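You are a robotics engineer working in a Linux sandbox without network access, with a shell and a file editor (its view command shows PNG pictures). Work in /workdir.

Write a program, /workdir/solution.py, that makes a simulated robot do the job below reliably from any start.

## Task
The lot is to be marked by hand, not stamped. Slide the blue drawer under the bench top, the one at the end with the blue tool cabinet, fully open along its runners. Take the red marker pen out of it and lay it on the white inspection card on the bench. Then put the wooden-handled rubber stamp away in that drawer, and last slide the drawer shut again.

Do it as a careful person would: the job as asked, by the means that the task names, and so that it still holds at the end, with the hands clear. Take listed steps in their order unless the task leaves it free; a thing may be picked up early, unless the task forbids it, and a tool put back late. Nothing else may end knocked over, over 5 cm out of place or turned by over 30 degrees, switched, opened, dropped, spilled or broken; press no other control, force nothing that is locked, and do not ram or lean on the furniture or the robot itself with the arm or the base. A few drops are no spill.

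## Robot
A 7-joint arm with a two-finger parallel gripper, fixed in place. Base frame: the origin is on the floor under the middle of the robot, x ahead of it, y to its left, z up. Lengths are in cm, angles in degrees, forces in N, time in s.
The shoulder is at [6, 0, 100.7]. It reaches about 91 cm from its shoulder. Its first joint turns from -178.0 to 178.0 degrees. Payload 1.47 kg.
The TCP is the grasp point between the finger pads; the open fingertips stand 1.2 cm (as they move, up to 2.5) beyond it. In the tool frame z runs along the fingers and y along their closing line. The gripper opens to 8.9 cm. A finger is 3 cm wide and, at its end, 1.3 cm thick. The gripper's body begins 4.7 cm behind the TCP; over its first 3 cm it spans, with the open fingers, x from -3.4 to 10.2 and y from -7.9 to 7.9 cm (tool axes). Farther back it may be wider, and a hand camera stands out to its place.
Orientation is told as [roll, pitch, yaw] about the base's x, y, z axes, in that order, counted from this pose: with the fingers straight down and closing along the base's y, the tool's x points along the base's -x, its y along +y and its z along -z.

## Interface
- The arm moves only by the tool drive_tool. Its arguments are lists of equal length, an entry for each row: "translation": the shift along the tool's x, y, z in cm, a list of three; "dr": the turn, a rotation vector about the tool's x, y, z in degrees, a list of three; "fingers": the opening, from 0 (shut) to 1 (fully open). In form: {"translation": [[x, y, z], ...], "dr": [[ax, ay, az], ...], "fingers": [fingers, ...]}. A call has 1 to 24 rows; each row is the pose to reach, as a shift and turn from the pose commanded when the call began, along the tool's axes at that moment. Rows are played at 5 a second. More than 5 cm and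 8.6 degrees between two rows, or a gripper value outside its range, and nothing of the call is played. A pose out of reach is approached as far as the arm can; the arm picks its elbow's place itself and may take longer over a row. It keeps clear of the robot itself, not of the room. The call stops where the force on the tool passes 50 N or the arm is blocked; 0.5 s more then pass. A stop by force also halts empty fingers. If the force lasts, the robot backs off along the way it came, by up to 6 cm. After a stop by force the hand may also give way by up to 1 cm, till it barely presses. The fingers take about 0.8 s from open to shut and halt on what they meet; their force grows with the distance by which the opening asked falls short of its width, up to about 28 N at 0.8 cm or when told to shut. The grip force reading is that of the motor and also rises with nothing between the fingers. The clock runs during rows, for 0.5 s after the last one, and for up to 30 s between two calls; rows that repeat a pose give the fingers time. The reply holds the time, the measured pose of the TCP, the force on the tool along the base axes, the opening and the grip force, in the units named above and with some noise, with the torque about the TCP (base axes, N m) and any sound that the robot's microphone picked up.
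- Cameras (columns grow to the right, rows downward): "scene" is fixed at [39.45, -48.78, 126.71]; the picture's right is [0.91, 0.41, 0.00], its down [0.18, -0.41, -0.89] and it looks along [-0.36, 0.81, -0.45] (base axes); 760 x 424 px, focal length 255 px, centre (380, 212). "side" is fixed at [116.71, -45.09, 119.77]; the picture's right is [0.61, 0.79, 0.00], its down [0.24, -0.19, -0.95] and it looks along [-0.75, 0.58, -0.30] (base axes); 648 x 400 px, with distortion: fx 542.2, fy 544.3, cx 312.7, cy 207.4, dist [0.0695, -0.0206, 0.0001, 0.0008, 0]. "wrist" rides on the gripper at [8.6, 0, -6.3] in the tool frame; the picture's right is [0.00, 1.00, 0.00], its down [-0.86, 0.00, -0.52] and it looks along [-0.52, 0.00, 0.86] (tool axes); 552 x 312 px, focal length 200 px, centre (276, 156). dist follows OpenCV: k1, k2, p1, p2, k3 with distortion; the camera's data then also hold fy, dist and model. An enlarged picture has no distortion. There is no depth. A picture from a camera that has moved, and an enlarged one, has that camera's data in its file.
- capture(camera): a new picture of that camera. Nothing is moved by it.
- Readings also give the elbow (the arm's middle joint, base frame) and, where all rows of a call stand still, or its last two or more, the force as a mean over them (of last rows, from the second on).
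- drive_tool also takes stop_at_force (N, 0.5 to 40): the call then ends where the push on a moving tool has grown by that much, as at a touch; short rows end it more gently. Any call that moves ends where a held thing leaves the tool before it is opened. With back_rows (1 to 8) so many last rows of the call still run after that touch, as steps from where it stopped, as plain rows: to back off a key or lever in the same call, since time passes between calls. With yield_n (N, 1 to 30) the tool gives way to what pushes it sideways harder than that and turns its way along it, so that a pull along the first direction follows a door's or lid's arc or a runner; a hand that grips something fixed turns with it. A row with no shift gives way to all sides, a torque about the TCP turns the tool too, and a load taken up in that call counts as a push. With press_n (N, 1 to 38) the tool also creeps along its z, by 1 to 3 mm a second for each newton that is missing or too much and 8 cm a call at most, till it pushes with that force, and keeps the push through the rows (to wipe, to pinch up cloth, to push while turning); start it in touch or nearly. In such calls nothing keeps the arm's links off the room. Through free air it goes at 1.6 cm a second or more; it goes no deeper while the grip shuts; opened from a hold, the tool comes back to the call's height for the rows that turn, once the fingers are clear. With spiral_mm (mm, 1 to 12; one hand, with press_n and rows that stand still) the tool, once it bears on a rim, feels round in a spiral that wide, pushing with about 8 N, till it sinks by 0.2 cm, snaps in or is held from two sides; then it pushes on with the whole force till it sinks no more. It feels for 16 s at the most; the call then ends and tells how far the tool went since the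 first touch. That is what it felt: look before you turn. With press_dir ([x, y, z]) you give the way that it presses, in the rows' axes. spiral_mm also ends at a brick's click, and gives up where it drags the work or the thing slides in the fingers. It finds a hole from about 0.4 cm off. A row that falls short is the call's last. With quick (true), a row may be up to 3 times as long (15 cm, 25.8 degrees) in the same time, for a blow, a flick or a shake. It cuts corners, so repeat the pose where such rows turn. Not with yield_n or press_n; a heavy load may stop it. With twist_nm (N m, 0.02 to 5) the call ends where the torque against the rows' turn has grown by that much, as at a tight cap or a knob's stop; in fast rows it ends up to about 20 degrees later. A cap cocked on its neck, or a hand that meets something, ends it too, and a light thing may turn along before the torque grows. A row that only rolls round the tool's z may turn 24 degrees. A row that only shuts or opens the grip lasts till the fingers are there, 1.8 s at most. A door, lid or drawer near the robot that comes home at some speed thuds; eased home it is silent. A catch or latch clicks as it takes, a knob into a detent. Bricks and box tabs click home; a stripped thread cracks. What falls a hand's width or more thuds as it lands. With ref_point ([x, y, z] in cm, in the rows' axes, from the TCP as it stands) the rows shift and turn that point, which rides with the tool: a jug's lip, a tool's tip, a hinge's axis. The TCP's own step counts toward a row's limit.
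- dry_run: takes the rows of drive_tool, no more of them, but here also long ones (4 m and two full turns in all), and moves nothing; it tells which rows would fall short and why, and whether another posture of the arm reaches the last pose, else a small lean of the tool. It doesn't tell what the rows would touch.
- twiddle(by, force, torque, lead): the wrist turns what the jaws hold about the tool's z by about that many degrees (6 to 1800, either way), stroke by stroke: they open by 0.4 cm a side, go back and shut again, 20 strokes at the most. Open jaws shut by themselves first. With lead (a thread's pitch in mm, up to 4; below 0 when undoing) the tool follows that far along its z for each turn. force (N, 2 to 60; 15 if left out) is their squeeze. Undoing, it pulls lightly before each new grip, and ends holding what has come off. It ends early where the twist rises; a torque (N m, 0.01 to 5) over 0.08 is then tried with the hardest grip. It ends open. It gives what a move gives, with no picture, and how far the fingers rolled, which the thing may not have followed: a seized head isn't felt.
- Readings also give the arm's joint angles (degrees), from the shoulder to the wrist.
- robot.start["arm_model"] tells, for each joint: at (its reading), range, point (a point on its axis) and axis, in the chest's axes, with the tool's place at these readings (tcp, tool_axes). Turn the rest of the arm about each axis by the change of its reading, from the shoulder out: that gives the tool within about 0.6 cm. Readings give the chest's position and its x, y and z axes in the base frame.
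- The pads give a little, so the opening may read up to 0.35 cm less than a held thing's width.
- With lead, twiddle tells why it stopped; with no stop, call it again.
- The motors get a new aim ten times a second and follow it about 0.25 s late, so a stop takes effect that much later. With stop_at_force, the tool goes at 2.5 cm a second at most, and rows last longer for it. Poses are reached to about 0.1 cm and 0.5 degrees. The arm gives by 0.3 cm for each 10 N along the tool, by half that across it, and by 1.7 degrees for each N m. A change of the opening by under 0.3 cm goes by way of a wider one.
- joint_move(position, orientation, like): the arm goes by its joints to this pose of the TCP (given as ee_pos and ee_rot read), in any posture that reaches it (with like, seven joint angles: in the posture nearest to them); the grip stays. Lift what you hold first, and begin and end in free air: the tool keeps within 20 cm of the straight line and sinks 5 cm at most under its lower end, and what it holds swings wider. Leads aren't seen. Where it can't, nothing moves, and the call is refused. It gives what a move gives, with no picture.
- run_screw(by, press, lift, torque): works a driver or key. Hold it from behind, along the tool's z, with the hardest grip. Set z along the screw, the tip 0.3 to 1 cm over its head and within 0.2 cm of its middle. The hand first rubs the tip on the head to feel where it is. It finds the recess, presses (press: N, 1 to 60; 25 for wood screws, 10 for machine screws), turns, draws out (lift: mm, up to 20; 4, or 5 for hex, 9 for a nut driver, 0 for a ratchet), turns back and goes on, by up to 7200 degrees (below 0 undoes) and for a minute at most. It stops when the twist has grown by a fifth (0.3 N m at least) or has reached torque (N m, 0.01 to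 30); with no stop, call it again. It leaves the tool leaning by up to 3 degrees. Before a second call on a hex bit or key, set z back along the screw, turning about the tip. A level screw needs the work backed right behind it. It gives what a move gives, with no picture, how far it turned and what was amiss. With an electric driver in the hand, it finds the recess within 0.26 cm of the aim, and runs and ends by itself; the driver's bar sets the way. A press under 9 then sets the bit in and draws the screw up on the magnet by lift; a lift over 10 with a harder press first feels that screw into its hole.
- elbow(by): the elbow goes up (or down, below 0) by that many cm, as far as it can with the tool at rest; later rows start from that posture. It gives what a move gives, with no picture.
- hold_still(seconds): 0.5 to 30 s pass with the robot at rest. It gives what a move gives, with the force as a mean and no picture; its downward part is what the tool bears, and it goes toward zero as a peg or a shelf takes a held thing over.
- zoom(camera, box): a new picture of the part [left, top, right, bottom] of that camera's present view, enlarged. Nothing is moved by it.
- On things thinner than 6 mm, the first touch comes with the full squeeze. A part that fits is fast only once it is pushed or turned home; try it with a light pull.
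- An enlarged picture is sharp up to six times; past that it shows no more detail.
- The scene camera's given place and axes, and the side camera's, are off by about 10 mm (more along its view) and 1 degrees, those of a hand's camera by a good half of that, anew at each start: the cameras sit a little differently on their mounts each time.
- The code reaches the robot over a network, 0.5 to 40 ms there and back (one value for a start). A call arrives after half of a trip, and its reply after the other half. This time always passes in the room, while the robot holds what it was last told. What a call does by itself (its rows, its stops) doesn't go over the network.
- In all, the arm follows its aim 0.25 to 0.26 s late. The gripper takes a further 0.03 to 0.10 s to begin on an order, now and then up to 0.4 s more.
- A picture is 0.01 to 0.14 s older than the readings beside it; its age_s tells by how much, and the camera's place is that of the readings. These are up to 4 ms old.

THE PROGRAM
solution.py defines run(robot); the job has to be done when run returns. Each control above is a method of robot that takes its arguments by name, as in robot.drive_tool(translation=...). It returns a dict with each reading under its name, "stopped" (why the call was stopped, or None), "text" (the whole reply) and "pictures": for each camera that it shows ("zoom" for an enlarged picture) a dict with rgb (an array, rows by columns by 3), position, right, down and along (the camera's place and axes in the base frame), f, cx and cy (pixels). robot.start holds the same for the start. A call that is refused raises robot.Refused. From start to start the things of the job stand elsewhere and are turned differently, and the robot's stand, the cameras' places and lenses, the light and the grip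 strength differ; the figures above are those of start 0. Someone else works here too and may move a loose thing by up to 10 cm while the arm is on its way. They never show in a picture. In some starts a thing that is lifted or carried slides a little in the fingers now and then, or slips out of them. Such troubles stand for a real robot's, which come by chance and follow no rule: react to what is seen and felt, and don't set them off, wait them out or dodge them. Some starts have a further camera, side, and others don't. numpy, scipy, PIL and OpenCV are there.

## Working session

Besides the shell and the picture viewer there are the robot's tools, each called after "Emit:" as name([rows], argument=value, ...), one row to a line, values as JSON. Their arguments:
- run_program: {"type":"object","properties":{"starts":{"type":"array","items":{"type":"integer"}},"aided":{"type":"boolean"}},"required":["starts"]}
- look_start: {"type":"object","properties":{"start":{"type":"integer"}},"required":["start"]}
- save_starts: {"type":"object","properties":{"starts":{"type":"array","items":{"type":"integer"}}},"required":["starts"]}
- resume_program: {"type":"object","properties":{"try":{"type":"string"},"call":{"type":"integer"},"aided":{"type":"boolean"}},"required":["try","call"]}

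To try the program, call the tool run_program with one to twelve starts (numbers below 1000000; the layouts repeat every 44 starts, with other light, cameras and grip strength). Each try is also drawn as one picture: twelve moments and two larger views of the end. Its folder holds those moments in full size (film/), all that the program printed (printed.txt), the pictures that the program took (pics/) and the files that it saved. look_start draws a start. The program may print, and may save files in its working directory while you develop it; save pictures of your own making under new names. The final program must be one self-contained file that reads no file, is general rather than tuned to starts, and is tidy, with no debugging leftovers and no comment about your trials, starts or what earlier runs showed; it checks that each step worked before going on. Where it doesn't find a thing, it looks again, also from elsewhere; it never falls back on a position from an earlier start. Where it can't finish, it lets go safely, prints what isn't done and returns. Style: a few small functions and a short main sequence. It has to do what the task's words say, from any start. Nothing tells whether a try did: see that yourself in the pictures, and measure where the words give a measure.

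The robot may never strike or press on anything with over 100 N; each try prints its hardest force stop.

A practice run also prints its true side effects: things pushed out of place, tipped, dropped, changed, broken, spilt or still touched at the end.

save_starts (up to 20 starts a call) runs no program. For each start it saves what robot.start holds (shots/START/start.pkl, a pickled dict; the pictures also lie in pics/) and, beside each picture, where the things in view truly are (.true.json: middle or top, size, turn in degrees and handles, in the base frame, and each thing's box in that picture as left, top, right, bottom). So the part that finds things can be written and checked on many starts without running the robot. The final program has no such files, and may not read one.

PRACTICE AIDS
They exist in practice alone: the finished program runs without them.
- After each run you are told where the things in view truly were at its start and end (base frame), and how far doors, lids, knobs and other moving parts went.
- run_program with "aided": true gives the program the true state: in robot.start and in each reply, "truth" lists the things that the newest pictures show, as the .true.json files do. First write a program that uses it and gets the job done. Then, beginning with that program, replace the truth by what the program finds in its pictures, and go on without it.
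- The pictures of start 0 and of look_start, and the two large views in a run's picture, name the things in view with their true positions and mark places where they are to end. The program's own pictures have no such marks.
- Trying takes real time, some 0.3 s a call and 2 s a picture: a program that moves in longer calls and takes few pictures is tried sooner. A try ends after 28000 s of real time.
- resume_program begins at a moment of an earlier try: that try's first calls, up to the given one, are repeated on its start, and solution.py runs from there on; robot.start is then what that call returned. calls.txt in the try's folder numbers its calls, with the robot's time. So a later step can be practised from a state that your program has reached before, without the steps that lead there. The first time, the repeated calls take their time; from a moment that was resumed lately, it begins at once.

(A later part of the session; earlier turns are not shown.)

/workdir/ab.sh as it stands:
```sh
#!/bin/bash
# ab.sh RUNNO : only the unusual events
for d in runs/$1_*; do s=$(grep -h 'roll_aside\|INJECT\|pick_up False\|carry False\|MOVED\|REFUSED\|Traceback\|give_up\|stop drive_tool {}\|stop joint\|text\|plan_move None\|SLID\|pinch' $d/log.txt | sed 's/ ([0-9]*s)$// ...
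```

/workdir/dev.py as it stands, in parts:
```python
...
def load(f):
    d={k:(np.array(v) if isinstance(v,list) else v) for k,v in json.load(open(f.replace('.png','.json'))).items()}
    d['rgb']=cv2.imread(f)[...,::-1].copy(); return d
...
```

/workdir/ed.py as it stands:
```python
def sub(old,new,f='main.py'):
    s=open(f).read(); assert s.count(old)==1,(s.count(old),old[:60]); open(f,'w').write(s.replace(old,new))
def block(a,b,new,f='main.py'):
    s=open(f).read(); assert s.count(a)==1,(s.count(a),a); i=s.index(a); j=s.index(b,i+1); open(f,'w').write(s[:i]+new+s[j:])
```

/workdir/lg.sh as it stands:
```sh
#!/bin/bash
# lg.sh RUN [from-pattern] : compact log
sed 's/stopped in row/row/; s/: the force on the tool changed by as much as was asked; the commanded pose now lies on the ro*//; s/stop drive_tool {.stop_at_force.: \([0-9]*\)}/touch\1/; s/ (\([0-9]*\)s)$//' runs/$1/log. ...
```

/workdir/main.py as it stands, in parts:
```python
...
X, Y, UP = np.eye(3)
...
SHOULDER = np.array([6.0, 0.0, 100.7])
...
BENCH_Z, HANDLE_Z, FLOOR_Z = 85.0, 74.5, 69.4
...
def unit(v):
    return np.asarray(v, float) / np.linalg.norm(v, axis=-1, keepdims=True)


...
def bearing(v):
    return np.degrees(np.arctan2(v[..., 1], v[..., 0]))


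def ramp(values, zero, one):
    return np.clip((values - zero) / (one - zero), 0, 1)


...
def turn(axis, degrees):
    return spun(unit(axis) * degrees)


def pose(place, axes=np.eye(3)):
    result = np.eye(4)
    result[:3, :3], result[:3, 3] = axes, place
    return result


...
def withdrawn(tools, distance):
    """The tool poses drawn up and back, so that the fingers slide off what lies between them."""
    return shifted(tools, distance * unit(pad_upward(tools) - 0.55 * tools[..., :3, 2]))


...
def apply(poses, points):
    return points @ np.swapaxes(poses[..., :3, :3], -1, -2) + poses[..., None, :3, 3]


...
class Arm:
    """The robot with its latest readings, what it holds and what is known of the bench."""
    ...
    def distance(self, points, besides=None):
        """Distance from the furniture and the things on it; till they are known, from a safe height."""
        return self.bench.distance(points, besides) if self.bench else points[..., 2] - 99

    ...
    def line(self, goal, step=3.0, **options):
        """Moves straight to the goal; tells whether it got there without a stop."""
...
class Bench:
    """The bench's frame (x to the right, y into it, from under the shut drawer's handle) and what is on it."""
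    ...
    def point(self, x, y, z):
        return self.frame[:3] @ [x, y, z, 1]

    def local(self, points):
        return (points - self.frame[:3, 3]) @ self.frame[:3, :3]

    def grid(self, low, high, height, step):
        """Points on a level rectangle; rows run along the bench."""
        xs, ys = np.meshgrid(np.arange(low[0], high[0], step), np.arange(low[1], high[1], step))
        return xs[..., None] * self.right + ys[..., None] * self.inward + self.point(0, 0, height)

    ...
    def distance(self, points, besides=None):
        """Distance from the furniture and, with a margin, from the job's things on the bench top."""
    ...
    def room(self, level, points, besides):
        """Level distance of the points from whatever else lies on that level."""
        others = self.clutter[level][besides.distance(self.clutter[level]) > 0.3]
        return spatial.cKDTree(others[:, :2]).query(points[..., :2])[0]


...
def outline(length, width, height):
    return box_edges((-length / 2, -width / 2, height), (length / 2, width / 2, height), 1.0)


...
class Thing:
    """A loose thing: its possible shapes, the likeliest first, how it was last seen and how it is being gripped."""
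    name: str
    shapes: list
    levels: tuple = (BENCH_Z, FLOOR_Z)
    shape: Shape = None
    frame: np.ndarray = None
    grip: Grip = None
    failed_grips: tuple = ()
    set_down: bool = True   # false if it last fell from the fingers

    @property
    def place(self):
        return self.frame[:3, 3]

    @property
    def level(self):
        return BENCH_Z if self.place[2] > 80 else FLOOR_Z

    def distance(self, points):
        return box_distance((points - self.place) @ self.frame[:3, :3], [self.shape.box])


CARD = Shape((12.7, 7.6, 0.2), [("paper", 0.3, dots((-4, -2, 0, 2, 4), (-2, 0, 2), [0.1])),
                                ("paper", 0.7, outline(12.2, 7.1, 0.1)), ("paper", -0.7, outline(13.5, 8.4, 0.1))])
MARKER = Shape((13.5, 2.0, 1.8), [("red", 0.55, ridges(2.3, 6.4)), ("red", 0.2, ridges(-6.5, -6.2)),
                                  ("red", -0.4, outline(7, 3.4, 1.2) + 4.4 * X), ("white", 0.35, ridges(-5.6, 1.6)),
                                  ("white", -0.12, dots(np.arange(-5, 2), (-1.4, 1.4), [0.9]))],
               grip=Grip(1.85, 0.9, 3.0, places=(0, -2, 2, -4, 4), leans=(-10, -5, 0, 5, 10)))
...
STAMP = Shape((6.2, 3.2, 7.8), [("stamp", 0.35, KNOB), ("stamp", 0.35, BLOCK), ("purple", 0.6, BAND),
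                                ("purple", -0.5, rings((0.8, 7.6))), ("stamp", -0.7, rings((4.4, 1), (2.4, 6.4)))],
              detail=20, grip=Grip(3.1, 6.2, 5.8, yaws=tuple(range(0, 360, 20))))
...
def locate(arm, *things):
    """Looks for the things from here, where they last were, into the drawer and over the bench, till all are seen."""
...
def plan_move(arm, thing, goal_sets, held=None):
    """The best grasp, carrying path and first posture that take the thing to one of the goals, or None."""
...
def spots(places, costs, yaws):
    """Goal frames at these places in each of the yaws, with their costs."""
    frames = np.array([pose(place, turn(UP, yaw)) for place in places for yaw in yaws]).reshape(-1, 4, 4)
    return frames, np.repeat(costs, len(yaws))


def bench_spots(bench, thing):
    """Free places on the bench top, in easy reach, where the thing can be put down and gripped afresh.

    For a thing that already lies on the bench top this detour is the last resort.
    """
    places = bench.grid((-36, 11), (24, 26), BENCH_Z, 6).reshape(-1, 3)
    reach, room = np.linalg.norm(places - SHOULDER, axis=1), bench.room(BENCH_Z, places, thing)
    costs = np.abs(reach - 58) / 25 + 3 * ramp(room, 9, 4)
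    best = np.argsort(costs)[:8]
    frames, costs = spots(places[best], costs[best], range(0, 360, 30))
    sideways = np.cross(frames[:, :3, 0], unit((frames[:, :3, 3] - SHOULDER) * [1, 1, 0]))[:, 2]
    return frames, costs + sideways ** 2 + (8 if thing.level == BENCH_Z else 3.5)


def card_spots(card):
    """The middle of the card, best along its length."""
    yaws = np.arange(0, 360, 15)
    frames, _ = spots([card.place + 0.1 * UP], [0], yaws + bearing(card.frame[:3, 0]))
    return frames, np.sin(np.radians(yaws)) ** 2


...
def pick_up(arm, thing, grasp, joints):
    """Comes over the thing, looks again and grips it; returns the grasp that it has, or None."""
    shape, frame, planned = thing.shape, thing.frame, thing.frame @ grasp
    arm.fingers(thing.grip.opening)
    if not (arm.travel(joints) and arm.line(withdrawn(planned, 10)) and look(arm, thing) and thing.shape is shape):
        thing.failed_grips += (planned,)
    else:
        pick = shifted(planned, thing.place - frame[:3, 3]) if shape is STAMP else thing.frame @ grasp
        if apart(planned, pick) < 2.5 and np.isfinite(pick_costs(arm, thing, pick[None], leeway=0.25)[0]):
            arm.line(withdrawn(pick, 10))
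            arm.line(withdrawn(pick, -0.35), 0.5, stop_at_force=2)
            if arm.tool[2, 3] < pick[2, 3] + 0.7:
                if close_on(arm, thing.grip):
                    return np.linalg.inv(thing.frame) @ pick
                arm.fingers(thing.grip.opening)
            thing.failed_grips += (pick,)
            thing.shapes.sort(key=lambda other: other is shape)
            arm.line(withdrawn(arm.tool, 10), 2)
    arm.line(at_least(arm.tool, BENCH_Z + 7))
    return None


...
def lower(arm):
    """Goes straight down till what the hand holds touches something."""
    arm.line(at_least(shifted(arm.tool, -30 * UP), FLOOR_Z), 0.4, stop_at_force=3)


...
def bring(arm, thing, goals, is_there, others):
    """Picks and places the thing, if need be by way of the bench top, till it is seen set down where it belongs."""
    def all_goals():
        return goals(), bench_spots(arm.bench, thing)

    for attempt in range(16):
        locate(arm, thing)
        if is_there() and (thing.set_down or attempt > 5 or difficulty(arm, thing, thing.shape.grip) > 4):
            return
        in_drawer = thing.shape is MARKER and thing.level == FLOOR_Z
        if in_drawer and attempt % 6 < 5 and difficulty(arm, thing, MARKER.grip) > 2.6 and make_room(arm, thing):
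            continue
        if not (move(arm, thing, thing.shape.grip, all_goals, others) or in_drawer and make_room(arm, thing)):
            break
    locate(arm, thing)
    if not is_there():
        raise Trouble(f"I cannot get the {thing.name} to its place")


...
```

Emit:
run_program(starts=[215,39,83,127,171,210,220,224], aided=true)

```text
start 215: the program ran to its end; ended at 250 s after 144 calls; force stops 0; side effects: none; picture: runs/039_start215/film.png
truly, at the start (base frame, cm): right bench drawer middle [77.0, 56.5, 72.6], slid to 0.0 (shut 0.0, open 38.0); inspection card middle [77.8, 45.6, 85.1], turned 136.0 degrees; rubber stamp middle [48.8, 48.8, 88.9], turned 7.0 degrees
truly, at the end (base frame, cm): right bench drawer middle [77.0, 56.5, 72.6], slid to 0.0 (shut 0.0, open 38.0); marker pen middle [77.7, 45.3, 86.1], turned -148.0 degrees; inspection card middle [77.9, 45.6, 85.1], turned 136.0 degrees; rubber stamp middle [78.1, 58.0, 73.3], turned -38.0 degrees; masking tape middle [89.0, 52.0, 70.6], turned 0.0 degrees; pen middle [71.2, 54.0, 69.9], turned -8.0 degrees
truly, parts that move: right bench drawer slides from 0 (shut) to 380 (open) mm: 0 at the start, 0 to 380 on the way, 0 at the end; parts scale tare button slides from 0 (shut) to 2 (open) mm: -0 at the start, -0 to -0 on the way, -0 at the end
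The job is done.

start 39: the program ran to its end; ended at 231 s after 133 calls; force stops 0; side effects: none; picture: runs/039_start39/film.png
truly, at the start (base frame, cm): right bench drawer middle [77.0, 56.5, 72.6], slid to 0.0 (shut 0.0, open 38.0); inspection card middle [77.8, 45.6, 85.1], turned 136.0 degrees; rubber stamp middle [48.8, 48.8, 88.9], turned 7.0 degrees
truly, at the end (base frame, cm): right bench drawer middle [77.0, 56.5, 72.6], slid to 0.0 (shut 0.0, open 38.0); marker pen middle [77.5, 45.7, 86.1], turned -134.0 degrees; inspection card middle [77.9, 45.6, 85.1], turned 136.0 degrees; rubber stamp middle [78.1, 58.1, 73.3], turned -30.0 degrees
truly, parts that move: right bench drawer slides from 0 (shut) to 380 (open) mm: 0 at the start, 0 to 380 on the way, 0 at the end
The job is done.

start 83: the program ran to its end; ended at 289 s after 177 calls; force stops 0; side effects: none; picture: runs/039_start83/film.png
truly, at the start (base frame, cm): right bench drawer middle [77.0, 56.5, 72.6], slid to 0.0 (shut 0.0, open 38.0); inspection card middle [77.8, 45.6, 85.1], turned 136.0 degrees; rubber stamp middle [48.8, 48.8, 88.9], turned 7.0 degrees
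truly, at the end (base frame, cm): right bench drawer middle [77.0, 56.5, 72.6], slid to -0.0 (shut 0.0, open 38.0); marker pen middle [77.6, 45.8, 86.1], turned -149.0 degrees; inspection card middle [77.8, 45.6, 85.1], turned 136.0 degrees; rubber stamp middle [77.9, 58.2, 73.3], turned -39.0 degrees; masking tape middle [89.0, 52.0, 70.6], turned 0.0 degrees; pen middle [71.2, 54.0, 69.9], turned -8.0 degrees
truly, parts that move: right bench drawer slides from 0 (shut) to 380 (open) mm: 0 at the start, 0 to 380 on the way, -0 at the end; parts scale tare button slides from 0 (shut) to 2 (open) mm: -0 at the start, -0 to -0 on the way, -0 at the end
The job is done.

start 127: the program ran to its end; ended at 224 s after 131 calls; force stops 0; side effects: none; picture: runs/039_start127/film.png
truly, at the start (base frame, cm): right bench drawer middle [77.0, 56.5, 72.6], slid to 0.0 (shut 0.0, open 38.0); inspection card middle [77.8, 45.6, 85.1], turned 136.0 degrees; rubber stamp middle [48.8, 48.8, 88.9], turned 7.0 degrees
truly, at the end (base frame, cm): right bench drawer middle [77.0, 56.5, 72.6], slid to -0.0 (shut 0.0, open 38.0); marker pen middle [77.9, 45.8, 86.1], turned -134.0 degrees; inspection card middle [77.8, 45.6, 85.1], turned 136.0 degrees; rubber stamp middle [78.0, 58.5, 73.3], turned -29.0 degrees; masking tape middle [89.0, 52.0, 70.6], turned 0.0 degrees; pen middle [71.2, 54.0, 69.9], turned -8.0 degrees
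truly, parts that move: right bench drawer slides from 0 (shut) to 380 (open) mm: 0 at the start, 0 to 380 on the way, -0 at the end; parts scale tare button slides from 0 (shut) to 2 (open) mm: -0 at the start, -0 to -0 on the way, -0 at the end
The job is done.

start 171: the program ran to its end; ended at 424 s after 271 calls; force stops 0; side effects: none; picture: runs/039_start171/film.png
truly, at the start (base frame, cm): right bench drawer middle [77.0, 56.5, 72.6], slid to 0.0 (shut 0.0, open 38.0); inspection card middle [77.8, 45.6, 85.1], turned 136.0 degrees; rubber stamp middle [48.8, 48.8, 88.9], turned 7.0 degrees
truly, at the end (base frame, cm): right bench drawer middle [77.0, 56.5, 72.6], slid to 0.0 (shut 0.0, open 38.0); marker pen middle [77.5, 45.8, 86.1], turned -150.0 degrees; inspection card middle [77.7, 45.7, 85.1], turned 136.0 degrees; rubber stamp middle [78.2, 57.8, 73.3], turned -36.0 degrees
truly, parts that move: right bench drawer slides from 0 (shut) to 380 (open) mm: 0 at the start, 0 to 380 on the way, 0 at the end; parts scale tare button slides from 0 (shut) to 2 (open) mm: -0 at the start, -0 to -0 on the way, -0 at the end
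The job is done.

start 210: the program ran to its end; ended at 256 s after 143 calls; force stops 1, the hardest at 50 N; side effects: none; picture: runs/039_start210/film.png
truly, at the start (base frame, cm): right bench drawer middle [57.0, 56.5, 72.6], slid to 0.0 (shut 0.0, open 38.0); inspection card middle [80.1, 42.5, 85.1], turned -22.0 degrees; rubber stamp middle [16.4, 58.6, 88.9], turned 154.0 degrees
truly, at the end (base frame, cm): right bench drawer middle [57.0, 56.5, 72.6], slid to 0.0 (shut 0.0, open 38.0); marker pen middle [79.9, 42.9, 86.1], turned -156.0 degrees; inspection card middle [80.1, 42.5, 85.1], turned -22.0 degrees; rubber stamp middle [43.0, 53.1, 73.3], turned 123.0 degrees
truly, parts that move: right bench drawer slides from 0 (shut) to 380 (open) mm: 0 at the start, 0 to 380 on the way, 0 at the end; parts scale tare button slides from 0 (shut) to 2 (open) mm: -0 at the start, -0 to -0 on the way, -0 at the end
The job is done.

start 220: the program ran to its end; ended at 221 s after 121 calls; force stops 0; side effects: none; picture: runs/039_start220/film.png
truly, at the start (base frame, cm): right bench drawer middle [62.0, 51.5, 72.6], slid to 0.0 (shut 0.0, open 38.0); inspection card middle [41.4, 39.3, 85.1], turned -74.0 degrees; rubber stamp middle [37.0, 48.6, 88.9], turned 1.0 degrees
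truly, at the end (base frame, cm): right bench drawer middle [62.0, 51.5, 72.6], slid to -0.0 (shut 0.0, open 38.0); marker pen middle [41.7, 39.3, 86.1], turned -29.0 degrees; inspection card middle [41.4, 39.3, 85.1], turned -74.0 degrees; rubber stamp middle [50.5, 53.5, 73.3], turned 4.0 degrees; pen middle [50.0, 45.9, 69.9], turned -8.0 degrees
truly, parts that move: right bench drawer slides from 0 (shut) to 380 (open) mm: 0 at the start, 0 to 380 on the way, -0 at the end; parts scale tare button slides from 0 (shut) to 2 (open) mm: -0 at the start, -0 to -0 on the way, -0 at the end
The job is done.

start 224: the program ran to its end; ended at 239 s after 131 calls; force stops 0; side effects: none; picture: runs/039_start224/film.png
truly, at the start (base frame, cm): right bench drawer middle [61.5, -52.0, 72.6], slid to 0.0 (shut 0.0, open 38.0); inspection card middle [56.6, -65.9, 85.1], turned 126.0 degrees; rubber stamp middle [74.0, -16.6, 88.9], turned 16.0 degrees
truly, at the end (base frame, cm): right bench drawer middle [61.5, -52.0, 72.6], slid to -0.0 (shut 0.0, open 38.0); marker pen middle [56.7, -66.1, 86.1], turned -54.0 degrees; inspection card middle [56.6, -65.9, 85.1], turned 126.0 degrees; rubber stamp middle [63.5, -53.0, 73.3], turned 77.0 degrees; masking tape middle [57.0, -64.0, 70.6], turned -90.0 degrees; pen middle [59.0, -44.7, 69.9], turned -98.0 degrees
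truly, parts that move: right bench drawer slides from 0 (shut) to 380 (open) mm: 0 at the start, 0 to 380 on the way, -0 at the end; parts scale tare button slides from 0 (shut) to 2 (open) mm: -0 at the start, -0 to -0 on the way, -0 at the end; spray degreaser trigger turns from 0 (shut) to 20 (open) degrees: -0 at the start, -0 to -0 on the way, -0 at the end
The job is done.
```

```bash
cd /workdir && for d in runs/039_*; do echo "$d: $(grep -h 'plan_move' $d/log.txt | grep -v held | sed 's/  */ /g; s/plan_move//; s/grasp.*tilt/t/; s/carry z/z/' | paste -sd'|' | cut -c1-700)"; done; ./ab.sh 039
```

```text
runs/039_start127:  57  marker t 13 -> [-36. 23. 85.] z 94 (5s)| 107  marker t 48 -> [ 0.9 8.8 85.1] z 94 (3s)| 149  stamp t 25 -> [ 1.1 -16.2 69.4] z 89 (2s)
runs/039_start171:  71  marker t 12 -> [-18. 11. 85.] z 89 (4s)| 110  marker t 25 -> [-12. 11. 85.] z 89 (2s)| 123  marker t 12 -> [-36. 23. 85.] z 94 (3s)| 152  marker t 25 -> [-24. 23. 85.] z 94 (2s)| 178  marker t 25 -> [-12. 11. 85.] z 89 (4s)| 202  marker t 25 -> [-12. 11. 85.] z 89 (4s)| 227  marker t 25 -> [-12. 11. 85.] z 89 (4s)| 249  marker t 25 -> [-12. 11. 85.] z 89 (3s)| 272  marker t 25 -> [-12. 11. 85.] z 89 (2s)| 305  marker t 39 -> [ 0.9 9.4 85.1] z 94 (1s)| 346  stamp t 25 -> [ 1.1 -16.2 69.4] z 89 (4s)
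runs/039_start210:  61  marker t 10 -> [-24. 11. 85.] z 89 (5s)| 101  marker t 48 -> [23. 6.2 85.1] z 89 (4s)| 134  marker t 38 -> [23. 6.2 85.1] z 89 (3s)| 169  stamp t 0 -> [-13.9 -21.2 69.4] z 89 (4s)
runs/039_start215:  59  marker t 13 -> [-18. 11. 85.] z 89 (5s)| 108  marker t 58 -> [ 0.9 9. 85.1] z 94 (3s)| 129  marker t 48 -> [ 0.9 8.9 85.1] z 94 (2s)| 172  stamp t 25 -> [ 1.1 -16.2 69.4] z 89 (4s)
runs/039_start220:  67  marker t 30 -> [ -8.9 -16.2 69.4] z 72 (4s)| 108  marker t 12 -> [-20.7 7.9 85.1] z 89 (4s)| 145  stamp t 0 -> [-11.4 -16.2 69.4] z 89 (3s)
runs/039_start224:  57  marker t 0 -> [-24. 11. 85.] z 89 (6s)| 117  marker t 38 -> [14. 15.1 85.1] z 89 (3s)| 153  stamp t 12 -> [ 1.1 -16.2 69.4] z 89 (5s)
runs/039_start39:  56  marker t 13 -> [-36. 17. 85.] z 94 (5s)| 111  marker t 48 -> [ 0.8 9.2 85.1] z 94 (3s)| 153  stamp t 25 -> [ 1.1 -16.2 69.4] z 89 (2s)
runs/039_start83:  56  marker t 13 -> [-18. 11. 85.] z 89 (4s)| 104  marker t 58 -> [ 0.8 9.1 85.1] z 94 (4s)| 126  marker t 58 -> [ 0.8 9.1 85.1] z 94 (2s)| 144  marker t 25 -> [-24. 23. 85.] z 89 (3s)| 176  marker t 39 -> [ 0.8 9.1 85.1] z 94 (2s)| 216  stamp t 25 -> [ 1.1 -16.2 69.4] z 89 (4s)
start127: 
start171: 119 pick_up False gap 3.07|410 thud
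start210: 120 LEFT|122 carry False gap 0.01 at [-6.4 8.6 91.7]
start215: 120 pick_up False gap 2.97
start220: 67 pinch 1.95|86 MOVED marker pen [ 0. -0.3 0. ] 18|123 MOVED marker pen [-0. 0.4 0. ] 19
start224: 
start39: 138 SLID marker [-2.3 -0.1 0.3] [-0.2 -0.1 0.2] at [ 1.7 10. 95.5]|218 thud
start83: 73 MOVED marker pen [0. 0.3 0. ] 3|117 pick_up False gap 3.09|137 pick_up False gap 3.09|243 SLID rubber [-0.9 -0. 2.7] [-0. 0.2 -0.2] at [ 0.6 -16.4 78.9]|279 thud
```

```bash
cd /workdir && ./lg.sh 039_start171 'slide_drawer' | grep -v "card f\|shut gap\|touch" | sed 's/  */ /g' | cut -c1-110 | sed -n 1,48p; echo ------; grep -n -B8 -A5 "50 N\|force on the tool pass\|blocked" runs/039_start210/log.txt | cut -c1-230 | head -50
```

```text
 66 slide_drawer done
 66 see#5 marker f200 0.00 
 71 see#6 marker f200 0.72 [ -4.1 -26.1 69.4] yaw -162 err [-0.02 -0.01] 1 tilt 0
 71 see#7 marker f355 0.95 [ -4.1 -26.3 69.4] yaw -163 err [-0.05 -0.19] 0 tilt 0
 71 difficulty firm 1.06
 71 plan_move marker grasp [-1.8 -0. 2.7] tilt 12 -> [-18. 11. 85.] carry z 89
 82 see#8 marker f200 0.88 [ -4.2 -26.2 69.4] yaw -163 err [-0.07 -0.12] -0 tilt 0
 89 pick_up True gap 1.67
 89 plan_move marker held grasp [-1.8 0. 2.7] tilt 12 -> [-18. 11. 85.] carry z 89
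 97 carry True gap 1.67 at [-16.4 11.8 91.5]
 97 see#10 stamp f200 0.00 
 97 plan_move marker held grasp [-1.8 0. 2.7] tilt 12 -> [-18. 11. 85.] carry z 89
 99 carry True gap 1.67 at [-16.4 11.8 90.4]
 104 see#11 marker f200 0.93 [-18.2 10.9 85. ] yaw -150 err [-0.05 -0.18] -1 tilt 0
 110 plan_move marker grasp [-3.6 0. 2.9] tilt 25 -> [-12. 11. 85.] carry z 89
 118 see#15 marker f200 0.00 
 119 pick_up False gap 3.07
 119 see#16 marker f200 0.00 
 123 see#17 marker f200 0.97 [-18. 10.9 85. ] yaw -150 err [ 0.07 -0.23] -0 tilt 0
 123 plan_move marker grasp [-1.8 -0. 2.7] tilt 12 -> [-36. 23. 85.] carry z 94
 132 see#20 marker f200 0.95 [-18.2 10.9 85. ] yaw -151 err [-0.07 -0.16] -1 tilt 0
 139 pick_up True gap 1.66
 139 plan_move marker held grasp [-1.8 0. 2.7] tilt 12 -> [-18. 11. 85.] carry z 89
 141 carry True gap 1.66 at [-16.5 11.9 91.6]
 141 see#22 stamp f200 0.00 
 141 plan_move marker held grasp [-1.8 0. 2.7] tilt 12 -> [-18. 11. 85.] carry z 89
 142 carry True gap 1.66 at [-16.4 11.9 90.2]
 148 see#23 marker f200 0.95 [-18. 11.3 85. ] yaw -150 err [-0.1 -0.22] 0 tilt 0
 152 plan_move marker grasp [-3.6 -0. 2.9] tilt 25 -> [-24. 23. 85.] carry z 94
 160 see#27 marker f200 0.95 [-18. 11.3 85. ] yaw -150 err [-0.04 -0.18] -0 tilt 0
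 168 pick_up True gap 1.64
 168 plan_move marker held grasp [-3.6 -0. 2.9] tilt 25 -> [-18. 11. 85.] carry z 89
 170 carry True gap 1.64 at [-14.9 12.7 91.7]
 170 see#29 stamp f200 0.00 
 170 plan_move marker held grasp [-3.6 -0. 2.9] tilt 25 -> [-18. 11. 85.] carry z 89
 172 carry True gap 1.64 at [-15. 12.9 90.3]
 178 see#30 marker f200 0.86 [-18.2 11.1 85. ] yaw -151 err [-0.04 -0.12] -0 tilt 0
 178 plan_move marker grasp [-3.6 -0. 2.9] tilt 25 -> [-12. 11. 85.] carry z 89
 186 see#32 marker f200 0.93 [-18.2 11.1 85. ] yaw -151 err [-0.06 -0.06] 0 tilt 0
 193 pick_up True gap 1.68
 193 plan_move marker held grasp [-3.6 0. 2.9] tilt 25 -> [-18. 11. 85.] carry z 89
 195 carry True gap 1.68 at [-14.9 12.7 91.7]
 195 see#34 stamp f200 0.00 
 195 plan_move marker held grasp [-3.6 0. 2.9] tilt 25 -> [-18. 11. 85.] carry z 89
 196 carry True gap 1.68 at [-14.9 12.9 90.4]
 202 see#35 marker f200 0.83 [-18.3 11. 85. ] yaw -149 err [-0.13 -0.22] -0 tilt 0
 202 plan_move marker grasp [-3.6 -0. 2.9] tilt 25 -> [-12. 11. 85.] carry z 89
 210 see#37 marker f200 0.95 [-18.4 11. 85. ] yaw -149 err [-0.15 -0.17] -0 tilt 0
------
41-  126   see#15 marker f200 0.00   
42-  129   see#16 marker f200 1.02  [-15.8  10.3  85. ] yaw -127 err [0.1  0.11] -1 tilt 0
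43-  129   see#17 marker f300 1.07  [-15.8  10.2  85. ] yaw -127 err [0.1  0.03] -1 tilt 0
44-  129   see#18 card f200 0.00   
45-  134   see#19 card f200 0.91  [23.   6.1 85. ] yaw -22 err [-0.07  0.19] 0 tilt 0
46-  134   see#20 card f306 0.93  [23.   6.2 85. ] yaw -21 err [-0.12  0.22] 1 tilt 0
47-  134 plan_move marker  grasp [ 0.6 -0.   2.9] tilt 38 -> [23.   6.2 85.1] carry z 89 (3s)
48-  142   see#21 marker f200 1.09  [-15.8  10.1  85. ] yaw -126 err [ 0.1  -0.02] -0 tilt 0
49:  143   stop drive_tool {'stop_at_force': 2} stopped in row 21: the force on the tool passed its limit at 50 N (the readings are from after the stop); the  [0.4, 0.7, 0.5] 2.98
50-  148   shut gap 1.68 [0.7, 0.1, 1.1] z 87.91
51-  149 pick_up True gap 1.68 (1s)
52-  149 plan_move marker held grasp [ 0.6 -0.   2.9] tilt 38 -> [23.   6.2 85.1] carry z 89 (0s)
53-  155 carry True gap 1.68 at [22.4  5.8 91.7] (0s)
54-  155   see#22 card f200 0.30  [24.4  2.9 85. ] yaw 68 err [ 1.33 -3.09] 90 tilt 0
```

```bash
cd /workdir && grep -l "passed its limit" runs/0[23]*/log.txt | wc -l; grep -H "passed its limit" runs/0[23]*/log.txt | sed 's/the force on the tool passed its limit//; s/(the readings.*the  */ /' | cut -c1-150 | tail -12; ls runs/0[23]*/log.txt | wc -l; grep -h "stop drive_tool {'stop_at_force': 2}" runs/03[0-9]*/log.txt | sed 's/.*row \([0-9]*\).*\(\[.*\]\).*/\1 \2/' | python3 -c "
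import sys,ast,numpy as np,collections
R=[(l.split()[0],np.linalg.norm(ast.literal_eval(l.split(' ',1)[1]))) for l in sys.stdin if l[0].isdigit()]
print(len(R),collections.Counter(r for r,_ in R).most_common(8)); print(np.percentile([f for _,f in R],[10,50,90,99,100]))"; grep -c "pick_up" runs/03[0-9]*/log.txt | awk -F: '{s+=$2} END {print s" picks"}'
```

```text
1
runs/039_start210/log.txt:  143   stop drive_tool {'stop_at_force': 2} stopped in row 21:  at 50 N  [0.4, 0.7, 0.5] 2.98
126
100 [('21', 99), ('22', 1)]
[0.57955793 1.0653612  1.61585864 2.17549213 2.92232784]
159 picks
```

```bash
cd /workdir && nproc && cat > onward.py <<'E'
import sys, pickle, json, glob, types, time
import numpy as np
from main import *
import main
def setup(n):
    st=pickle.load(open(f'shots/{n}/start.pkl','rb'))
    run=sorted(glob.glob(f'runs/0[23]*_start*/things.pkl'))
    run=[r for r in run if int(r.split('start')[1].split('/')[0])%44==n%44]
    T={}
    for f in glob.glob(f'shots/{n}/pics/*.true.json'):
        d=json.load(open(f)); 
        for t in (d if isinstance(d,list) else d.get('things',[])): T[t['name']]=t
    frame=pickle.load(open(run[-1],'rb'))[1]
    arm=Arm(types.SimpleNamespace(start=st)); b=arm.bench=Bench(frame[:3,3],frame[:3,1]); b.out=38.
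    def th(name,shapes,key):
        t=T[key]; x=Thing(name,shapes); x.shape=shapes[0]; x.frame=pose([*t['centre'][:2],85.],turn(UP,t['yaw'])); x.grip=x.shape.grip; return x
    card=th('card',[CARD],'inspection card'); stamp=th('stamp',[STAMP],'rubber stamp')
    marker=Thing('marker',[MARKER]); marker.shape=MARKER; marker.grip=MARKER.grip; marker.frame=pose(b.point(-4,-26,FLOOR_Z))
    b.things=[marker,stamp]
    b.clutter[BENCH_Z]=np.r_[apply(stamp.frame,outline(6.2,3.2,.5)),apply(card.frame,outline(12.7,7.6,.5))]
    return arm,card,stamp,marker
def job(a):
    n,i=a
    arm,card,stamp,marker=setup(n)
    frames,costs=bench_spots(arm.bench,marker)
    marker.frame=frames[i]
    tot=[np.inf]; ch=arm.model.choose
    def c(*a):
        r=ch(*a); tot[0]=min(tot[0],r[0]); return r
    arm.model.choose=c
    plan_move(arm,marker,[card_spots(card)])
    return tot[0]
if __name__=='__main__':
    from multiprocessing import Pool
    for n in map(int,sys.argv[1:]):
        arm,card,stamp,marker=setup(n); b=arm.bench
        print(n,'shoulder',b.local(SHOULDER).round(),'card',b.local(card.place).round(),'stamp',b.local(stamp.place).round())
        frames,costs=bench_spots(b,marker)
        idx=[i for i in range(len(frames)) if costs[i]-costs[i//12*12:i//12*12+12].min()<0.3]
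        with Pool() as p: R=p.map(job,[(n,i) for i in idx])
        for k in range(8):
            print('  ',b.local(frames[k*12][:3,3]).round()[:2],'%.1f'%costs[k*12:k*12+12].min(),' '.join('%d:%.1f'%((bearing(frames[i][:3,0])-bearing(frames[i][:3,3]-SHOULDER)+180)%360-180,r) for i,r in zip(idx,R) if i//12==k))
E
OMP_NUM_THREADS=1 timeout 550 python3 onward.py 39 34 4
```

```text
2
39 shoulder [-71. -37. 101.] card [ 1.  9. 85.] stamp [-28.  12.  85.]
   [-36.  23.] 4.0 -29:3.3 0:3.5 30:6.3 150:3.3 -179:3.5 -149:6.3
   [-30.  23.] 4.2 -25:3.6 4:7.6 154:3.6 -175:7.6
   [-24.  23.] 4.3 -21:6.1 8:inf 158:6.1 -171:inf
   [-18.  23.] 4.5 -18:5.5 11:inf 161:5.5 -168:inf
   [-12.  23.] 4.7 -15:4.3 14:3.8 164:4.3 -165:3.8
   [-12.  17.] 4.8 -12:4.7 17:3.0 167:4.7 -162:3.0
   [-18.  17.] 4.9 -15:inf 14:inf 164:inf -165:inf
   [-6. 23.] 5.1 -12:6.3 17:3.8 167:6.3 -162:3.8
34 shoulder [-51. -37. 101.] card [23.  6. 85.] stamp [-41.  22.  85.]
   [-24.  11.] 3.5 -30:2.6 0:2.8 29:2.9 149:2.6 179:2.8 -150:2.9
   [-18.  11.] 3.6 -25:2.6 4:2.7 154:2.6 -175:2.7
   [-30.  11.] 3.7 -6:3.1 23:3.0 173:3.1 -156:3.0
   [-24.  17.] 3.7 -33:2.7 -3:2.8 26:2.9 146:2.7 176:2.8 -153:2.9
   [-12.  11.] 3.7 -20:2.5 9:2.7 159:2.5 -170:2.7
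   [-18.  17.] 3.8 -28:2.6 1:2.7 31:2.9 151:2.6 -178:2.7 -148:2.9
   [-30.  17.] 3.8 -8:2.8 21:3.0 171:2.8 -158:3.0
   [-24.  23.] 3.9 -5:2.8 24:2.9 174:2.8 -155:2.9
4 shoulder [-52. -36. 101.] card [14. 15. 85.] stamp [-35.  32.  85.]
   [-36.  17.] 3.6 16:2.2 166:2.1 -163:2.2 -13:2.1
   [-30.  17.] 3.6 22:2.1 172:2.0 -157:2.1 -7:2.0
   [-24.  11.] 3.6 30:2.1 150:1.9 -179:2.0 -149:2.1 -29:1.9 0:2.0
   [-18.  11.] 3.6 156:1.8 -173:1.9 -23:1.8 6:1.9
   [-24.  17.] 3.6 27:2.1 147:1.9 177:2.0 -152:2.1 -32:1.9 -2:2.0
   [-30.  11.] 3.7 25:2.1 175:2.3 -154:2.1 -4:2.3
   [-12.  11.] 3.8 160:1.8 -169:1.8 -19:1.8 10:1.8
   [-36.  11.] 3.8 18:2.4 168:2.3 -161:2.4 -11:2.3
```

```bash
cd /workdir && python3 - <<'E'
from ed import *
s=open('main.py').read()
a=s.index('def bench_spots('); b=s.index('def card_spots(')
new='''def bench_spots(bench, thing):
    """Fresh, free places on the bench top, in easy reach, where the thing can be put down and gripped anew.

    For a thing that already lies on the bench top this detour is the last resort.
    """
    places = bench.grid((-36, 11), (24, 26), BENCH_Z, 6).reshape(-1, 3)
    reach, outward = np.linalg.norm(places - SHOULDER, axis=1), unit((places - SHOULDER) * [1, 1, 0])
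    hand_room = np.min([bench.distance(places + 8 * UP - back * outward, thing) for back in (7, 14)], 0)
    novelty = spatial.distance.cdist(places, thing.visited).min(1)
    costs = np.abs(reach - 58) / 25 + 3 * (ramp(bench.room(BENCH_Z, places, thing), 9, 4) + ramp(hand_room, 6, 2)
                                           + ramp(novelty, 9, 4))
    best = np.argsort(costs)[:8]
    frames, costs = spots(places[best], costs[best], range(0, 360, 30))
    sideways = np.cross(frames[:, :3, 0], outward[best].repeat(12, 0))[:, 2]
    return frames, costs + sideways ** 2 + (8 if thing.level == BENCH_Z else 3.5)


'''
open('main.py','w').write(s[:a]+new+s[b:])
sub('''    failed_grips: tuple = ()
''','''    failed_grips: tuple = ()
    visited: tuple = ()     # the places where it has lain
''')
sub('''        locate(arm, thing)
        if is_there() and (''','''        locate(arm, thing)
        thing.visited += (thing.place,)
        if is_there() and (''')
sub('''            arm.line(withdrawn(pick, -0.35), 0.5, stop_at_force=2)
''','''            if arm.line(withdrawn(pick, 0.7), 0.5, stop_at_force=2):
                arm.line(withdrawn(pick, -0.35), 0.15, stop_at_force=2)
''')
sub('''FLOOR_Z), 0.4, stop_at_force=3)''','''FLOOR_Z), 0.25, stop_at_force=3)''')
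E
awk 'length>120' main.py; sed -i 's/    b.things=\[marker,stamp\]/    b.things=[marker,stamp]; marker.visited=(marker.place,)/' onward.py; OMP_NUM_THREADS=1 timeout 550 python3 onward.py 39 19 26; cat main.py harness.py > solution.py
```

```text
39 shoulder [-71. -37. 101.] card [ 1.  9. 85.] stamp [-28.  12.  85.]
   [-36.  23.] 4.0 -29:3.3 0:3.5 30:6.3 150:3.3 -179:3.5 -149:6.3
   [-6. 23.] 5.1 -12:6.3 17:3.8 167:6.3 -162:3.8
   [ 6. 23.] 5.1 -7:inf 22:inf 172:inf -157:inf
   [12. 17.] 5.2 -32:inf -2:inf 27:inf 147:inf 177:inf -152:inf
   [18. 11.] 5.3 -28:inf 1:inf 31:inf 151:inf -178:inf -148:inf
   [12. 23.] 5.3 -5:inf 24:inf 174:inf -155:inf
   [18. 17.] 5.4 -31:inf -1:inf 28:inf 148:inf 178:inf -151:inf
   [18. 23.] 5.5 -3:inf 26:inf 176:inf -153:inf
19 shoulder [-62. -36. 101.] card [-1. 19. 85.] stamp [-37.  18.  85.]
   [-24.  11.] 3.7 159:2.2 -170:2.1 -20:2.2 9:2.1
   [-18.  11.] 3.9 163:2.1 -166:2.0 -16:2.1 13:2.0
   [-24.  17.] 3.9 155:2.8 -174:2.0 -24:2.8 5:2.0
   [-18.  17.] 4.0 159:2.1 -170:2.0 -20:2.1 9:2.0
   [-18.  23.] 4.2 156:2.4 -173:2.0 -23:2.4 6:2.0
   [-12.  11.] 4.7 166:2.1 -163:2.0 -13:2.1 16:2.0
   [12. 11.] 4.7 147:3.2 177:2.4 -152:2.6 -32:3.2 -2:2.4 27:2.6
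   [-30.  11.] 4.8 154:3.4 -175:2.1 -25:3.4 4:2.1
26 shoulder [-63. -33. 101.] card [-14.  30.  85.] stamp [-32.  16.  85.]
   [-18.  11.] 3.8 0:2.2 30:2.1 150:2.7 -179:2.2 -149:2.1 -29:2.7
   [-12.  11.] 3.9 4:2.2 154:2.4 -175:2.2 -25:2.4
   [-6. 11.] 4.1 7:2.2 157:2.4 -172:2.2 -22:2.4
   [-0. 11.] 4.3 10:2.3 160:2.4 -169:2.3 -19:2.4
   [-6. 17.] 4.4 4:2.3 154:2.4 -175:2.3 -25:2.4
   [ 0. 17.] 4.5 6:2.2 156:2.5 -173:2.2 -23:2.5
   [ 6. 11.] 4.5 12:2.3 162:2.4 -167:2.3 -17:2.4
   [ 6. 17.] 4.7 9:2.3 159:2.6 -170:2.3 -20:2.6
```

```bash
cd /workdir && python3 - <<'E'
from ed import *
sub('''    costs = np.abs(reach - 58) / 25 + 3 * (ramp(bench.room(BENCH_Z, places, thing), 9, 4) + ramp(hand_room, 6, 2)
                                           + ramp(novelty, 9, 4))
''','''    costs = (np.abs(reach - 58) / 25 + 9 * ramp(reach, 83, 95) + 3 * ramp(bench.room(BENCH_Z, places, thing), 9, 4)
             + 2 * ramp(hand_room, 5, 0) + 4 * ramp(novelty, 8, 4))
''')
E
awk 'length>120' main.py; OMP_NUM_THREADS=1 timeout 550 python3 onward.py 39; cat main.py harness.py > solution.py
```

```text
39 shoulder [-71. -37. 101.] card [ 1.  9. 85.] stamp [-28.  12.  85.]
   [-36.  23.] 4.0 -29:3.3 0:3.5 30:6.3 150:3.3 -179:3.5 -149:6.3
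   [-30.  23.] 4.9 -25:3.6 4:7.6 154:3.6 -175:7.6
   [-12.  17.] 5.7 -12:4.7 17:3.0 167:4.7 -162:3.0
   [-36.  17.] 5.8 -26:3.3 3:3.8 33:inf 153:3.3 -176:3.8 -146:inf
   [-18.  11.] 6.0 -11:inf 18:4.2 168:inf -161:4.2
   [-24.  23.] 6.1 -21:6.1 8:inf 158:6.1 -171:inf
   [-36.  11.] 6.2 -23:3.3 6:3.5 156:3.3 -173:3.5
   [-12.  11.] 6.4 -8:3.2 21:2.8 171:3.2 -158:2.8
```

Emit:
run_program(starts=[171,215,83,127,210,224,126,135], aided=true)

```text
start 171: the program ran to its end; ended at 251 s after 139 calls; force stops 0; side effects: none; picture: runs/040_start171/film.png
truly, at the start (base frame, cm): right bench drawer middle [77.0, 56.5, 72.6], slid to 0.0 (shut 0.0, open 38.0); inspection card middle [77.8, 45.6, 85.1], turned 136.0 degrees; rubber stamp middle [48.8, 48.8, 88.9], turned 7.0 degrees
truly, at the end (base frame, cm): right bench drawer middle [77.0, 56.5, 72.6], slid to 0.0 (shut 0.0, open 38.0); marker pen middle [77.9, 45.4, 86.1], turned -149.0 degrees; inspection card middle [77.8, 45.6, 85.1], turned 136.0 degrees; rubber stamp middle [78.4, 58.5, 73.3], turned -4.0 degrees
truly, parts that move: right bench drawer slides from 0 (shut) to 380 (open) mm: 0 at the start, 0 to 380 on the way, 0 at the end; parts scale tare button slides from 0 (shut) to 2 (open) mm: -0 at the start, -0 to -0 on the way, -0 at the end
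The job is done.

start 215: the program ran to its end; ended at 290 s after 161 calls; force stops 0; side effects: none; picture: runs/040_start215/film.png
truly, at the start (base frame, cm): right bench drawer middle [77.0, 56.5, 72.6], slid to 0.0 (shut 0.0, open 38.0); inspection card middle [77.8, 45.6, 85.1], turned 136.0 degrees; rubber stamp middle [48.8, 48.8, 88.9], turned 7.0 degrees
truly, at the end (base frame, cm): right bench drawer middle [77.0, 56.5, 72.6], slid to 0.0 (shut 0.0, open 38.0); marker pen middle [77.5, 45.8, 86.1], turned -134.0 degrees; inspection card middle [77.7, 45.7, 85.1], turned 136.0 degrees; rubber stamp middle [78.0, 58.0, 73.3], turned -37.0 degrees; masking tape middle [89.0, 52.0, 70.6], turned 0.0 degrees; pen middle [71.2, 54.0, 69.9], turned -8.0 degrees
truly, parts that move: right bench drawer slides from 0 (shut) to 380 (open) mm: 0 at the start, 0 to 380 on the way, 0 at the end; parts scale tare button slides from 0 (shut) to 2 (open) mm: -0 at the start, -0 to -0 on the way, -0 at the end
The job is done.

start 83: the program ran to its end; ended at 292 s after 164 calls; force stops 0; side effects: none; picture: runs/040_start83/film.png
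truly, at the start (base frame, cm): right bench drawer middle [77.0, 56.5, 72.6], slid to 0.0 (shut 0.0, open 38.0); inspection card middle [77.8, 45.6, 85.1], turned 136.0 degrees; rubber stamp middle [48.8, 48.8, 88.9], turned 7.0 degrees
truly, at the end (base frame, cm): right bench drawer middle [77.0, 56.5, 72.6], slid to -0.0 (shut 0.0, open 38.0); marker pen middle [77.9, 45.8, 86.1], turned -147.0 degrees; inspection card middle [77.8, 45.6, 85.1], turned 136.0 degrees; rubber stamp middle [77.9, 58.6, 73.3], turned -30.0 degrees; masking tape middle [89.0, 52.0, 70.6], turned 0.0 degrees; pen middle [71.2, 54.0, 69.9], turned -8.0 degrees
truly, parts that move: right bench drawer slides from 0 (shut) to 380 (open) mm: 0 at the start, 0 to 380 on the way, -0 at the end; parts scale tare button slides from 0 (shut) to 2 (open) mm: -0 at the start, -0 to -0 on the way, -0 at the end
The job is done.

start 127: the program ran to its end; ended at 238 s after 133 calls; force stops 0; side effects: none; picture: runs/040_start127/film.png
truly, at the start (base frame, cm): right bench drawer middle [77.0, 56.5, 72.6], slid to 0.0 (shut 0.0, open 38.0); inspection card middle [77.8, 45.6, 85.1], turned 136.0 degrees; rubber stamp middle [48.8, 48.8, 88.9], turned 7.0 degrees
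truly, at the end (base frame, cm): right bench drawer middle [77.0, 56.5, 72.6], slid to -0.0 (shut 0.0, open 38.0); marker pen middle [77.9, 45.6, 86.1], turned -133.0 degrees; inspection card middle [77.8, 45.6, 85.1], turned 136.0 degrees; rubber stamp middle [77.8, 58.4, 73.3], turned -29.0 degrees; pen middle [71.2, 54.0, 69.9], turned -8.0 degrees
truly, parts that move: right bench drawer slides from 0 (shut) to 380 (open) mm: 0 at the start, 0 to 380 on the way, -0 at the end; parts scale tare button slides from 0 (shut) to 2 (open) mm: -0 at the start, -0 to -0 on the way, -0 at the end
The job is done.

start 210: the program ran to its end; ended at 398 s after 206 calls; force stops 0; side effects: none; picture: runs/040_start210/film.png
truly, at the start (base frame, cm): right bench drawer middle [57.0, 56.5, 72.6], slid to 0.0 (shut 0.0, open 38.0); inspection card middle [80.1, 42.5, 85.1], turned -22.0 degrees; rubber stamp middle [16.4, 58.6, 88.9], turned 154.0 degrees
truly, at the end (base frame, cm): right bench drawer middle [57.0, 56.5, 72.6], slid to 0.0 (shut 0.0, open 38.0); marker pen middle [80.1, 42.8, 86.2], turned -172.0 degrees; inspection card middle [80.1, 42.5, 85.1], turned -22.0 degrees; rubber stamp middle [43.1, 53.5, 73.3], turned 122.0 degrees
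truly, parts that move: right bench drawer slides from 0 (shut) to 380 (open) mm: 0 at the start, 0 to 380 on the way, 0 at the end; parts scale tare button slides from 0 (shut) to 2 (open) mm: -0 at the start, -0 to -0 on the way, -0 at the end
The job is done.

start 224: the program ran to its end; ended at 278 s after 158 calls; force stops 0; side effects: none; picture: runs/040_start224/film.png
truly, at the start (base frame, cm): right bench drawer middle [61.5, -52.0, 72.6], slid to 0.0 (shut 0.0, open 38.0); inspection card middle [56.6, -65.9, 85.1], turned 126.0 degrees; rubber stamp middle [74.0, -16.6, 88.9], turned 16.0 degrees
truly, at the end (base frame, cm): right bench drawer middle [61.5, -52.0, 72.6], slid to -0.0 (shut 0.0, open 38.0); marker pen middle [56.7, -65.8, 86.2], turned -55.0 degrees; inspection card middle [56.6, -65.9, 85.1], turned 126.0 degrees; rubber stamp middle [63.4, -53.1, 73.3], turned 65.0 degrees; masking tape middle [57.0, -64.0, 70.6], turned -90.0 degrees; pen middle [59.0, -44.7, 69.9], turned -98.0 degrees
truly, parts that move: right bench drawer slides from 0 (shut) to 380 (open) mm: 0 at the start, 0 to 380 on the way, -0 at the end; parts scale tare button slides from 0 (shut) to 2 (open) mm: -0 at the start, -0 to -0 on the way, -0 at the end; spray degreaser trigger turns from 0 (shut) to 20 (open) degrees: -0 at the start, -0 to -0 on the way, -0 at the end
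The job is done.

start 126: the program ran to its end; ended at 278 s after 144 calls; force stops 0; side effects: none; picture: runs/040_start126/film.png
truly, at the start (base frame, cm): right bench drawer middle [80.3, -0.3, 72.6], slid to 0.0 (shut 0.0, open 38.0); inspection card middle [83.9, -16.3, 85.1], turned -120.0 degrees; rubber stamp middle [56.6, 18.3, 88.9], turned 126.0 degrees; parts scale tare button middle [48.0, 54.4, 86.9], slid to -0.0 (shut 0.0, open 0.2)
truly, at the end (base frame, cm): right bench drawer middle [80.3, -0.3, 72.6], slid to -0.0 (shut 0.0, open 38.0); marker pen middle [84.2, -15.9, 86.1], turned -164.0 degrees; inspection card middle [83.9, -16.3, 85.1], turned -120.0 degrees; rubber stamp middle [81.1, 1.4, 73.3], turned 116.0 degrees; masking tape middle [85.6, -12.0, 70.6], turned -45.0 degrees; pen middle [73.2, 3.2, 69.9], turned -53.0 degrees
truly, parts that move: right bench drawer slides from 0 (shut) to 380 (open) mm: 0 at the start, 0 to 380 on the way, -0 at the end; parts scale tare button slides from 0 (shut) to 2 (open) mm: -0 at the start, -0 to -0 on the way, -0 at the end
The job is done.

start 135: the program ran to its end; ended at 227 s after 114 calls; force stops 0; side effects: none; picture: runs/040_start135/film.png
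truly, at the start (base frame, cm): right bench drawer middle [62.0, 51.5, 72.6], slid to 0.0 (shut 0.0, open 38.0); inspection card middle [60.3, 65.5, 85.1], turned 3.0 degrees; rubber stamp middle [46.1, 63.2, 88.9], turned 49.0 degrees
truly, at the end (base frame, cm): right bench drawer middle [62.0, 51.5, 72.6], slid to 0.0 (shut 0.0, open 38.0); marker pen middle [60.5, 65.8, 86.1], turned -133.0 degrees; inspection card middle [60.3, 65.5, 85.1], turned 3.0 degrees; rubber stamp middle [63.5, 53.4, 73.3], turned -23.0 degrees; masking tape middle [74.0, 47.0, 70.6], turned 0.0 degrees; pen middle [56.7, 49.0, 69.9], turned -8.0 degrees
truly, parts that move: right bench drawer slides from 0 (shut) to 380 (open) mm: 0 at the start, 0 to 380 on the way, 0 at the end
The job is done.
```

```bash
cd /workdir && for d in runs/040_*; do echo "$d: $(grep -h 'plan_move' $d/log.txt | grep -v held | sed 's/  */ /g; s/plan_move//; s/grasp.*tilt/t/; s/carry z/z/' | paste -sd'|' | cut -c1-500)"; done; ./ab.sh 040; grep -h "pick_up True" runs/040*/log.txt | awk '{printf "%s ",$5}'
```

```text
runs/040_start126:  58  marker t 33 -> [ 1.1 -21.3 69.4] z 72 (3s)| 112  marker t 26 -> [ -3.9 -16.2 69.4] z 72 (5s)| 150  marker t 38 -> [13.2 11.4 85.1] z 89 (5s)| 192  stamp t 0 -> [ -1.4 -16.2 69.4] z 89 (4s)
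runs/040_start127:  56  marker t 13 -> [-36. 23. 85.] z 94 (6s)| 112  marker t 58 -> [ 0.9 9.1 85.1] z 94 (3s)| 156  stamp t 25 -> [ 1.1 -16.3 69.4] z 89 (4s)
runs/040_start135:  55  marker t 30 -> [ -8.9 -16.2 69.4] z 72 (4s)| 94  marker t 25 -> [-2.1 34. 85.1] z 89 (5s)| 143  stamp t 25 -> [ 1.1 -16.2 69.4] z 89 (5s)
runs/040_start171:  68  marker t 13 -> [-36. 23. 85.] z 94 (4s)| 123  marker t 38 -> [ 0.7 9.2 85.1] z 94 (5s)| 169  stamp t 25 -> [ 1.1 -16.2 69.4] z 89 (4s)
runs/040_start210:  59  marker t 20 -> [-16.4 -21.2 69.4] z 72 (5s)| 99  marker t 38 -> [23.1 6.2 85.1] z 89 (7s)| 128  marker t 33 -> [ -3.9 -26.2 69.4] z 72 (4s)| 155  marker t 33 -> [ -3.9 -26.2 69.4] z 72 (4s)| 208  None (1s)| 229  marker t 33 -> [ -8.9 -26.2 69.4] z 72 (4s)| 268  marker t 38 -> [23.1 6.2 85.1] z 89 (4s)| 309  stamp t 0 -> [-13.9 -23.8 69.4] z 89 (4s)
runs/040_start215:  59  marker t 13 -> [-36. 23. 85.] z 94 (6s)| 114  marker t 58 -> [ 0.9 9.2 85.1] z 94 (3s)| 134  marker t 58 -> [ 0.9 9.1 85.1] z 94 (3s)| 154  marker t 49 -> [ 0.9 9.2 85.1] z 94 (3s)| 208  stamp t 25 -> [ 1.1 -16.2 69.4] z 89 (4s)
runs/040_start224:  53  marker t 0 -> [-24. 11. 85.] z 89 (4s)| 116  marker t 38 -> [14.1 15.1 85.1] z 89 (6s)| 148  marker t 38 -> [13.8 14.9 85.1] z 89 (5s)| 187  stamp t 12 -> [ 1.1 -16.2 69.4] z 89 (5s)
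runs/040_start83:  58  marker t 13 -> [-36. 23. 85.] z 94 (7s)| 110  marker t 48 -> [ 0.8 9.3 85.1] z 94 (4s)| 143  marker t 58 -> [ 0.7 9.3 85.1] z 94 (3s)| 163  marker t 38 -> [ 0.9 9.3 85.1] z 94 (3s)| 205  stamp t 25 -> [ 1.1 -16.2 69.4] z 89 (4s)| 257  None (1s)
start126: 58 pinch 2.48|82 LEFT|85 carry False gap 1.24 at [-13.9 -27.3 73.9]|89 pinch 4.34|98 MOVED marker pen [9.1 1. 0. ] 0|104 MOVED marker pen [-0.1 0.5 -0.1] 31|112 roll_aside True|112 pinch 1.28
start127: 
start135: 55 pinch 1.67
start171: 
start210: 59 pinch 1.55|116 MOVED marker pen [-4.2 3.2 0. ] 0|128 pick_up False gap 3.02|128 pinch 3.20|155 pick_up False gap 2.45|155 pinch 3.93|179 LEFT|182 carry False gap 1.21 at [-18. -16.2 74.3]|186 pinch 5.65|201 MOVED marker pen [ 0.6 -0.1 0.1] 37|208 roll_aside True|208 plan_move None|208 pinch 4.79|222 MOVED marker pen [0.6 0. 0. ] 73|229 roll_aside True|229 pinch 2.84|262 SLID marker [ 3.6 -0.1 2.5] [0.1 0.7 1.4] at [ -5.3 -24.7 74. ]
start215: 125 pick_up False gap 2.94|146 pick_up False gap 2.94
start224: 131 MOVED marker pen [-3.3 5.9 0.1] 72|142 pick_up False gap 3.02
start83: 132 carry False gap 0.00 at [-34.2 23.5 96.7]|155 pick_up False gap 3.01|257 plan_move None|281 thud
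1.46 1.62 1.68 3.11 1.66 2.02 3.14 1.59 1.99 3.06 1.68 1.95 3.09 1.69 1.40 1.63 1.74 3.10 1.67 1.67 3.12 1.67 1.70 3.07 1.71 1.69 2.00 3.04 
```

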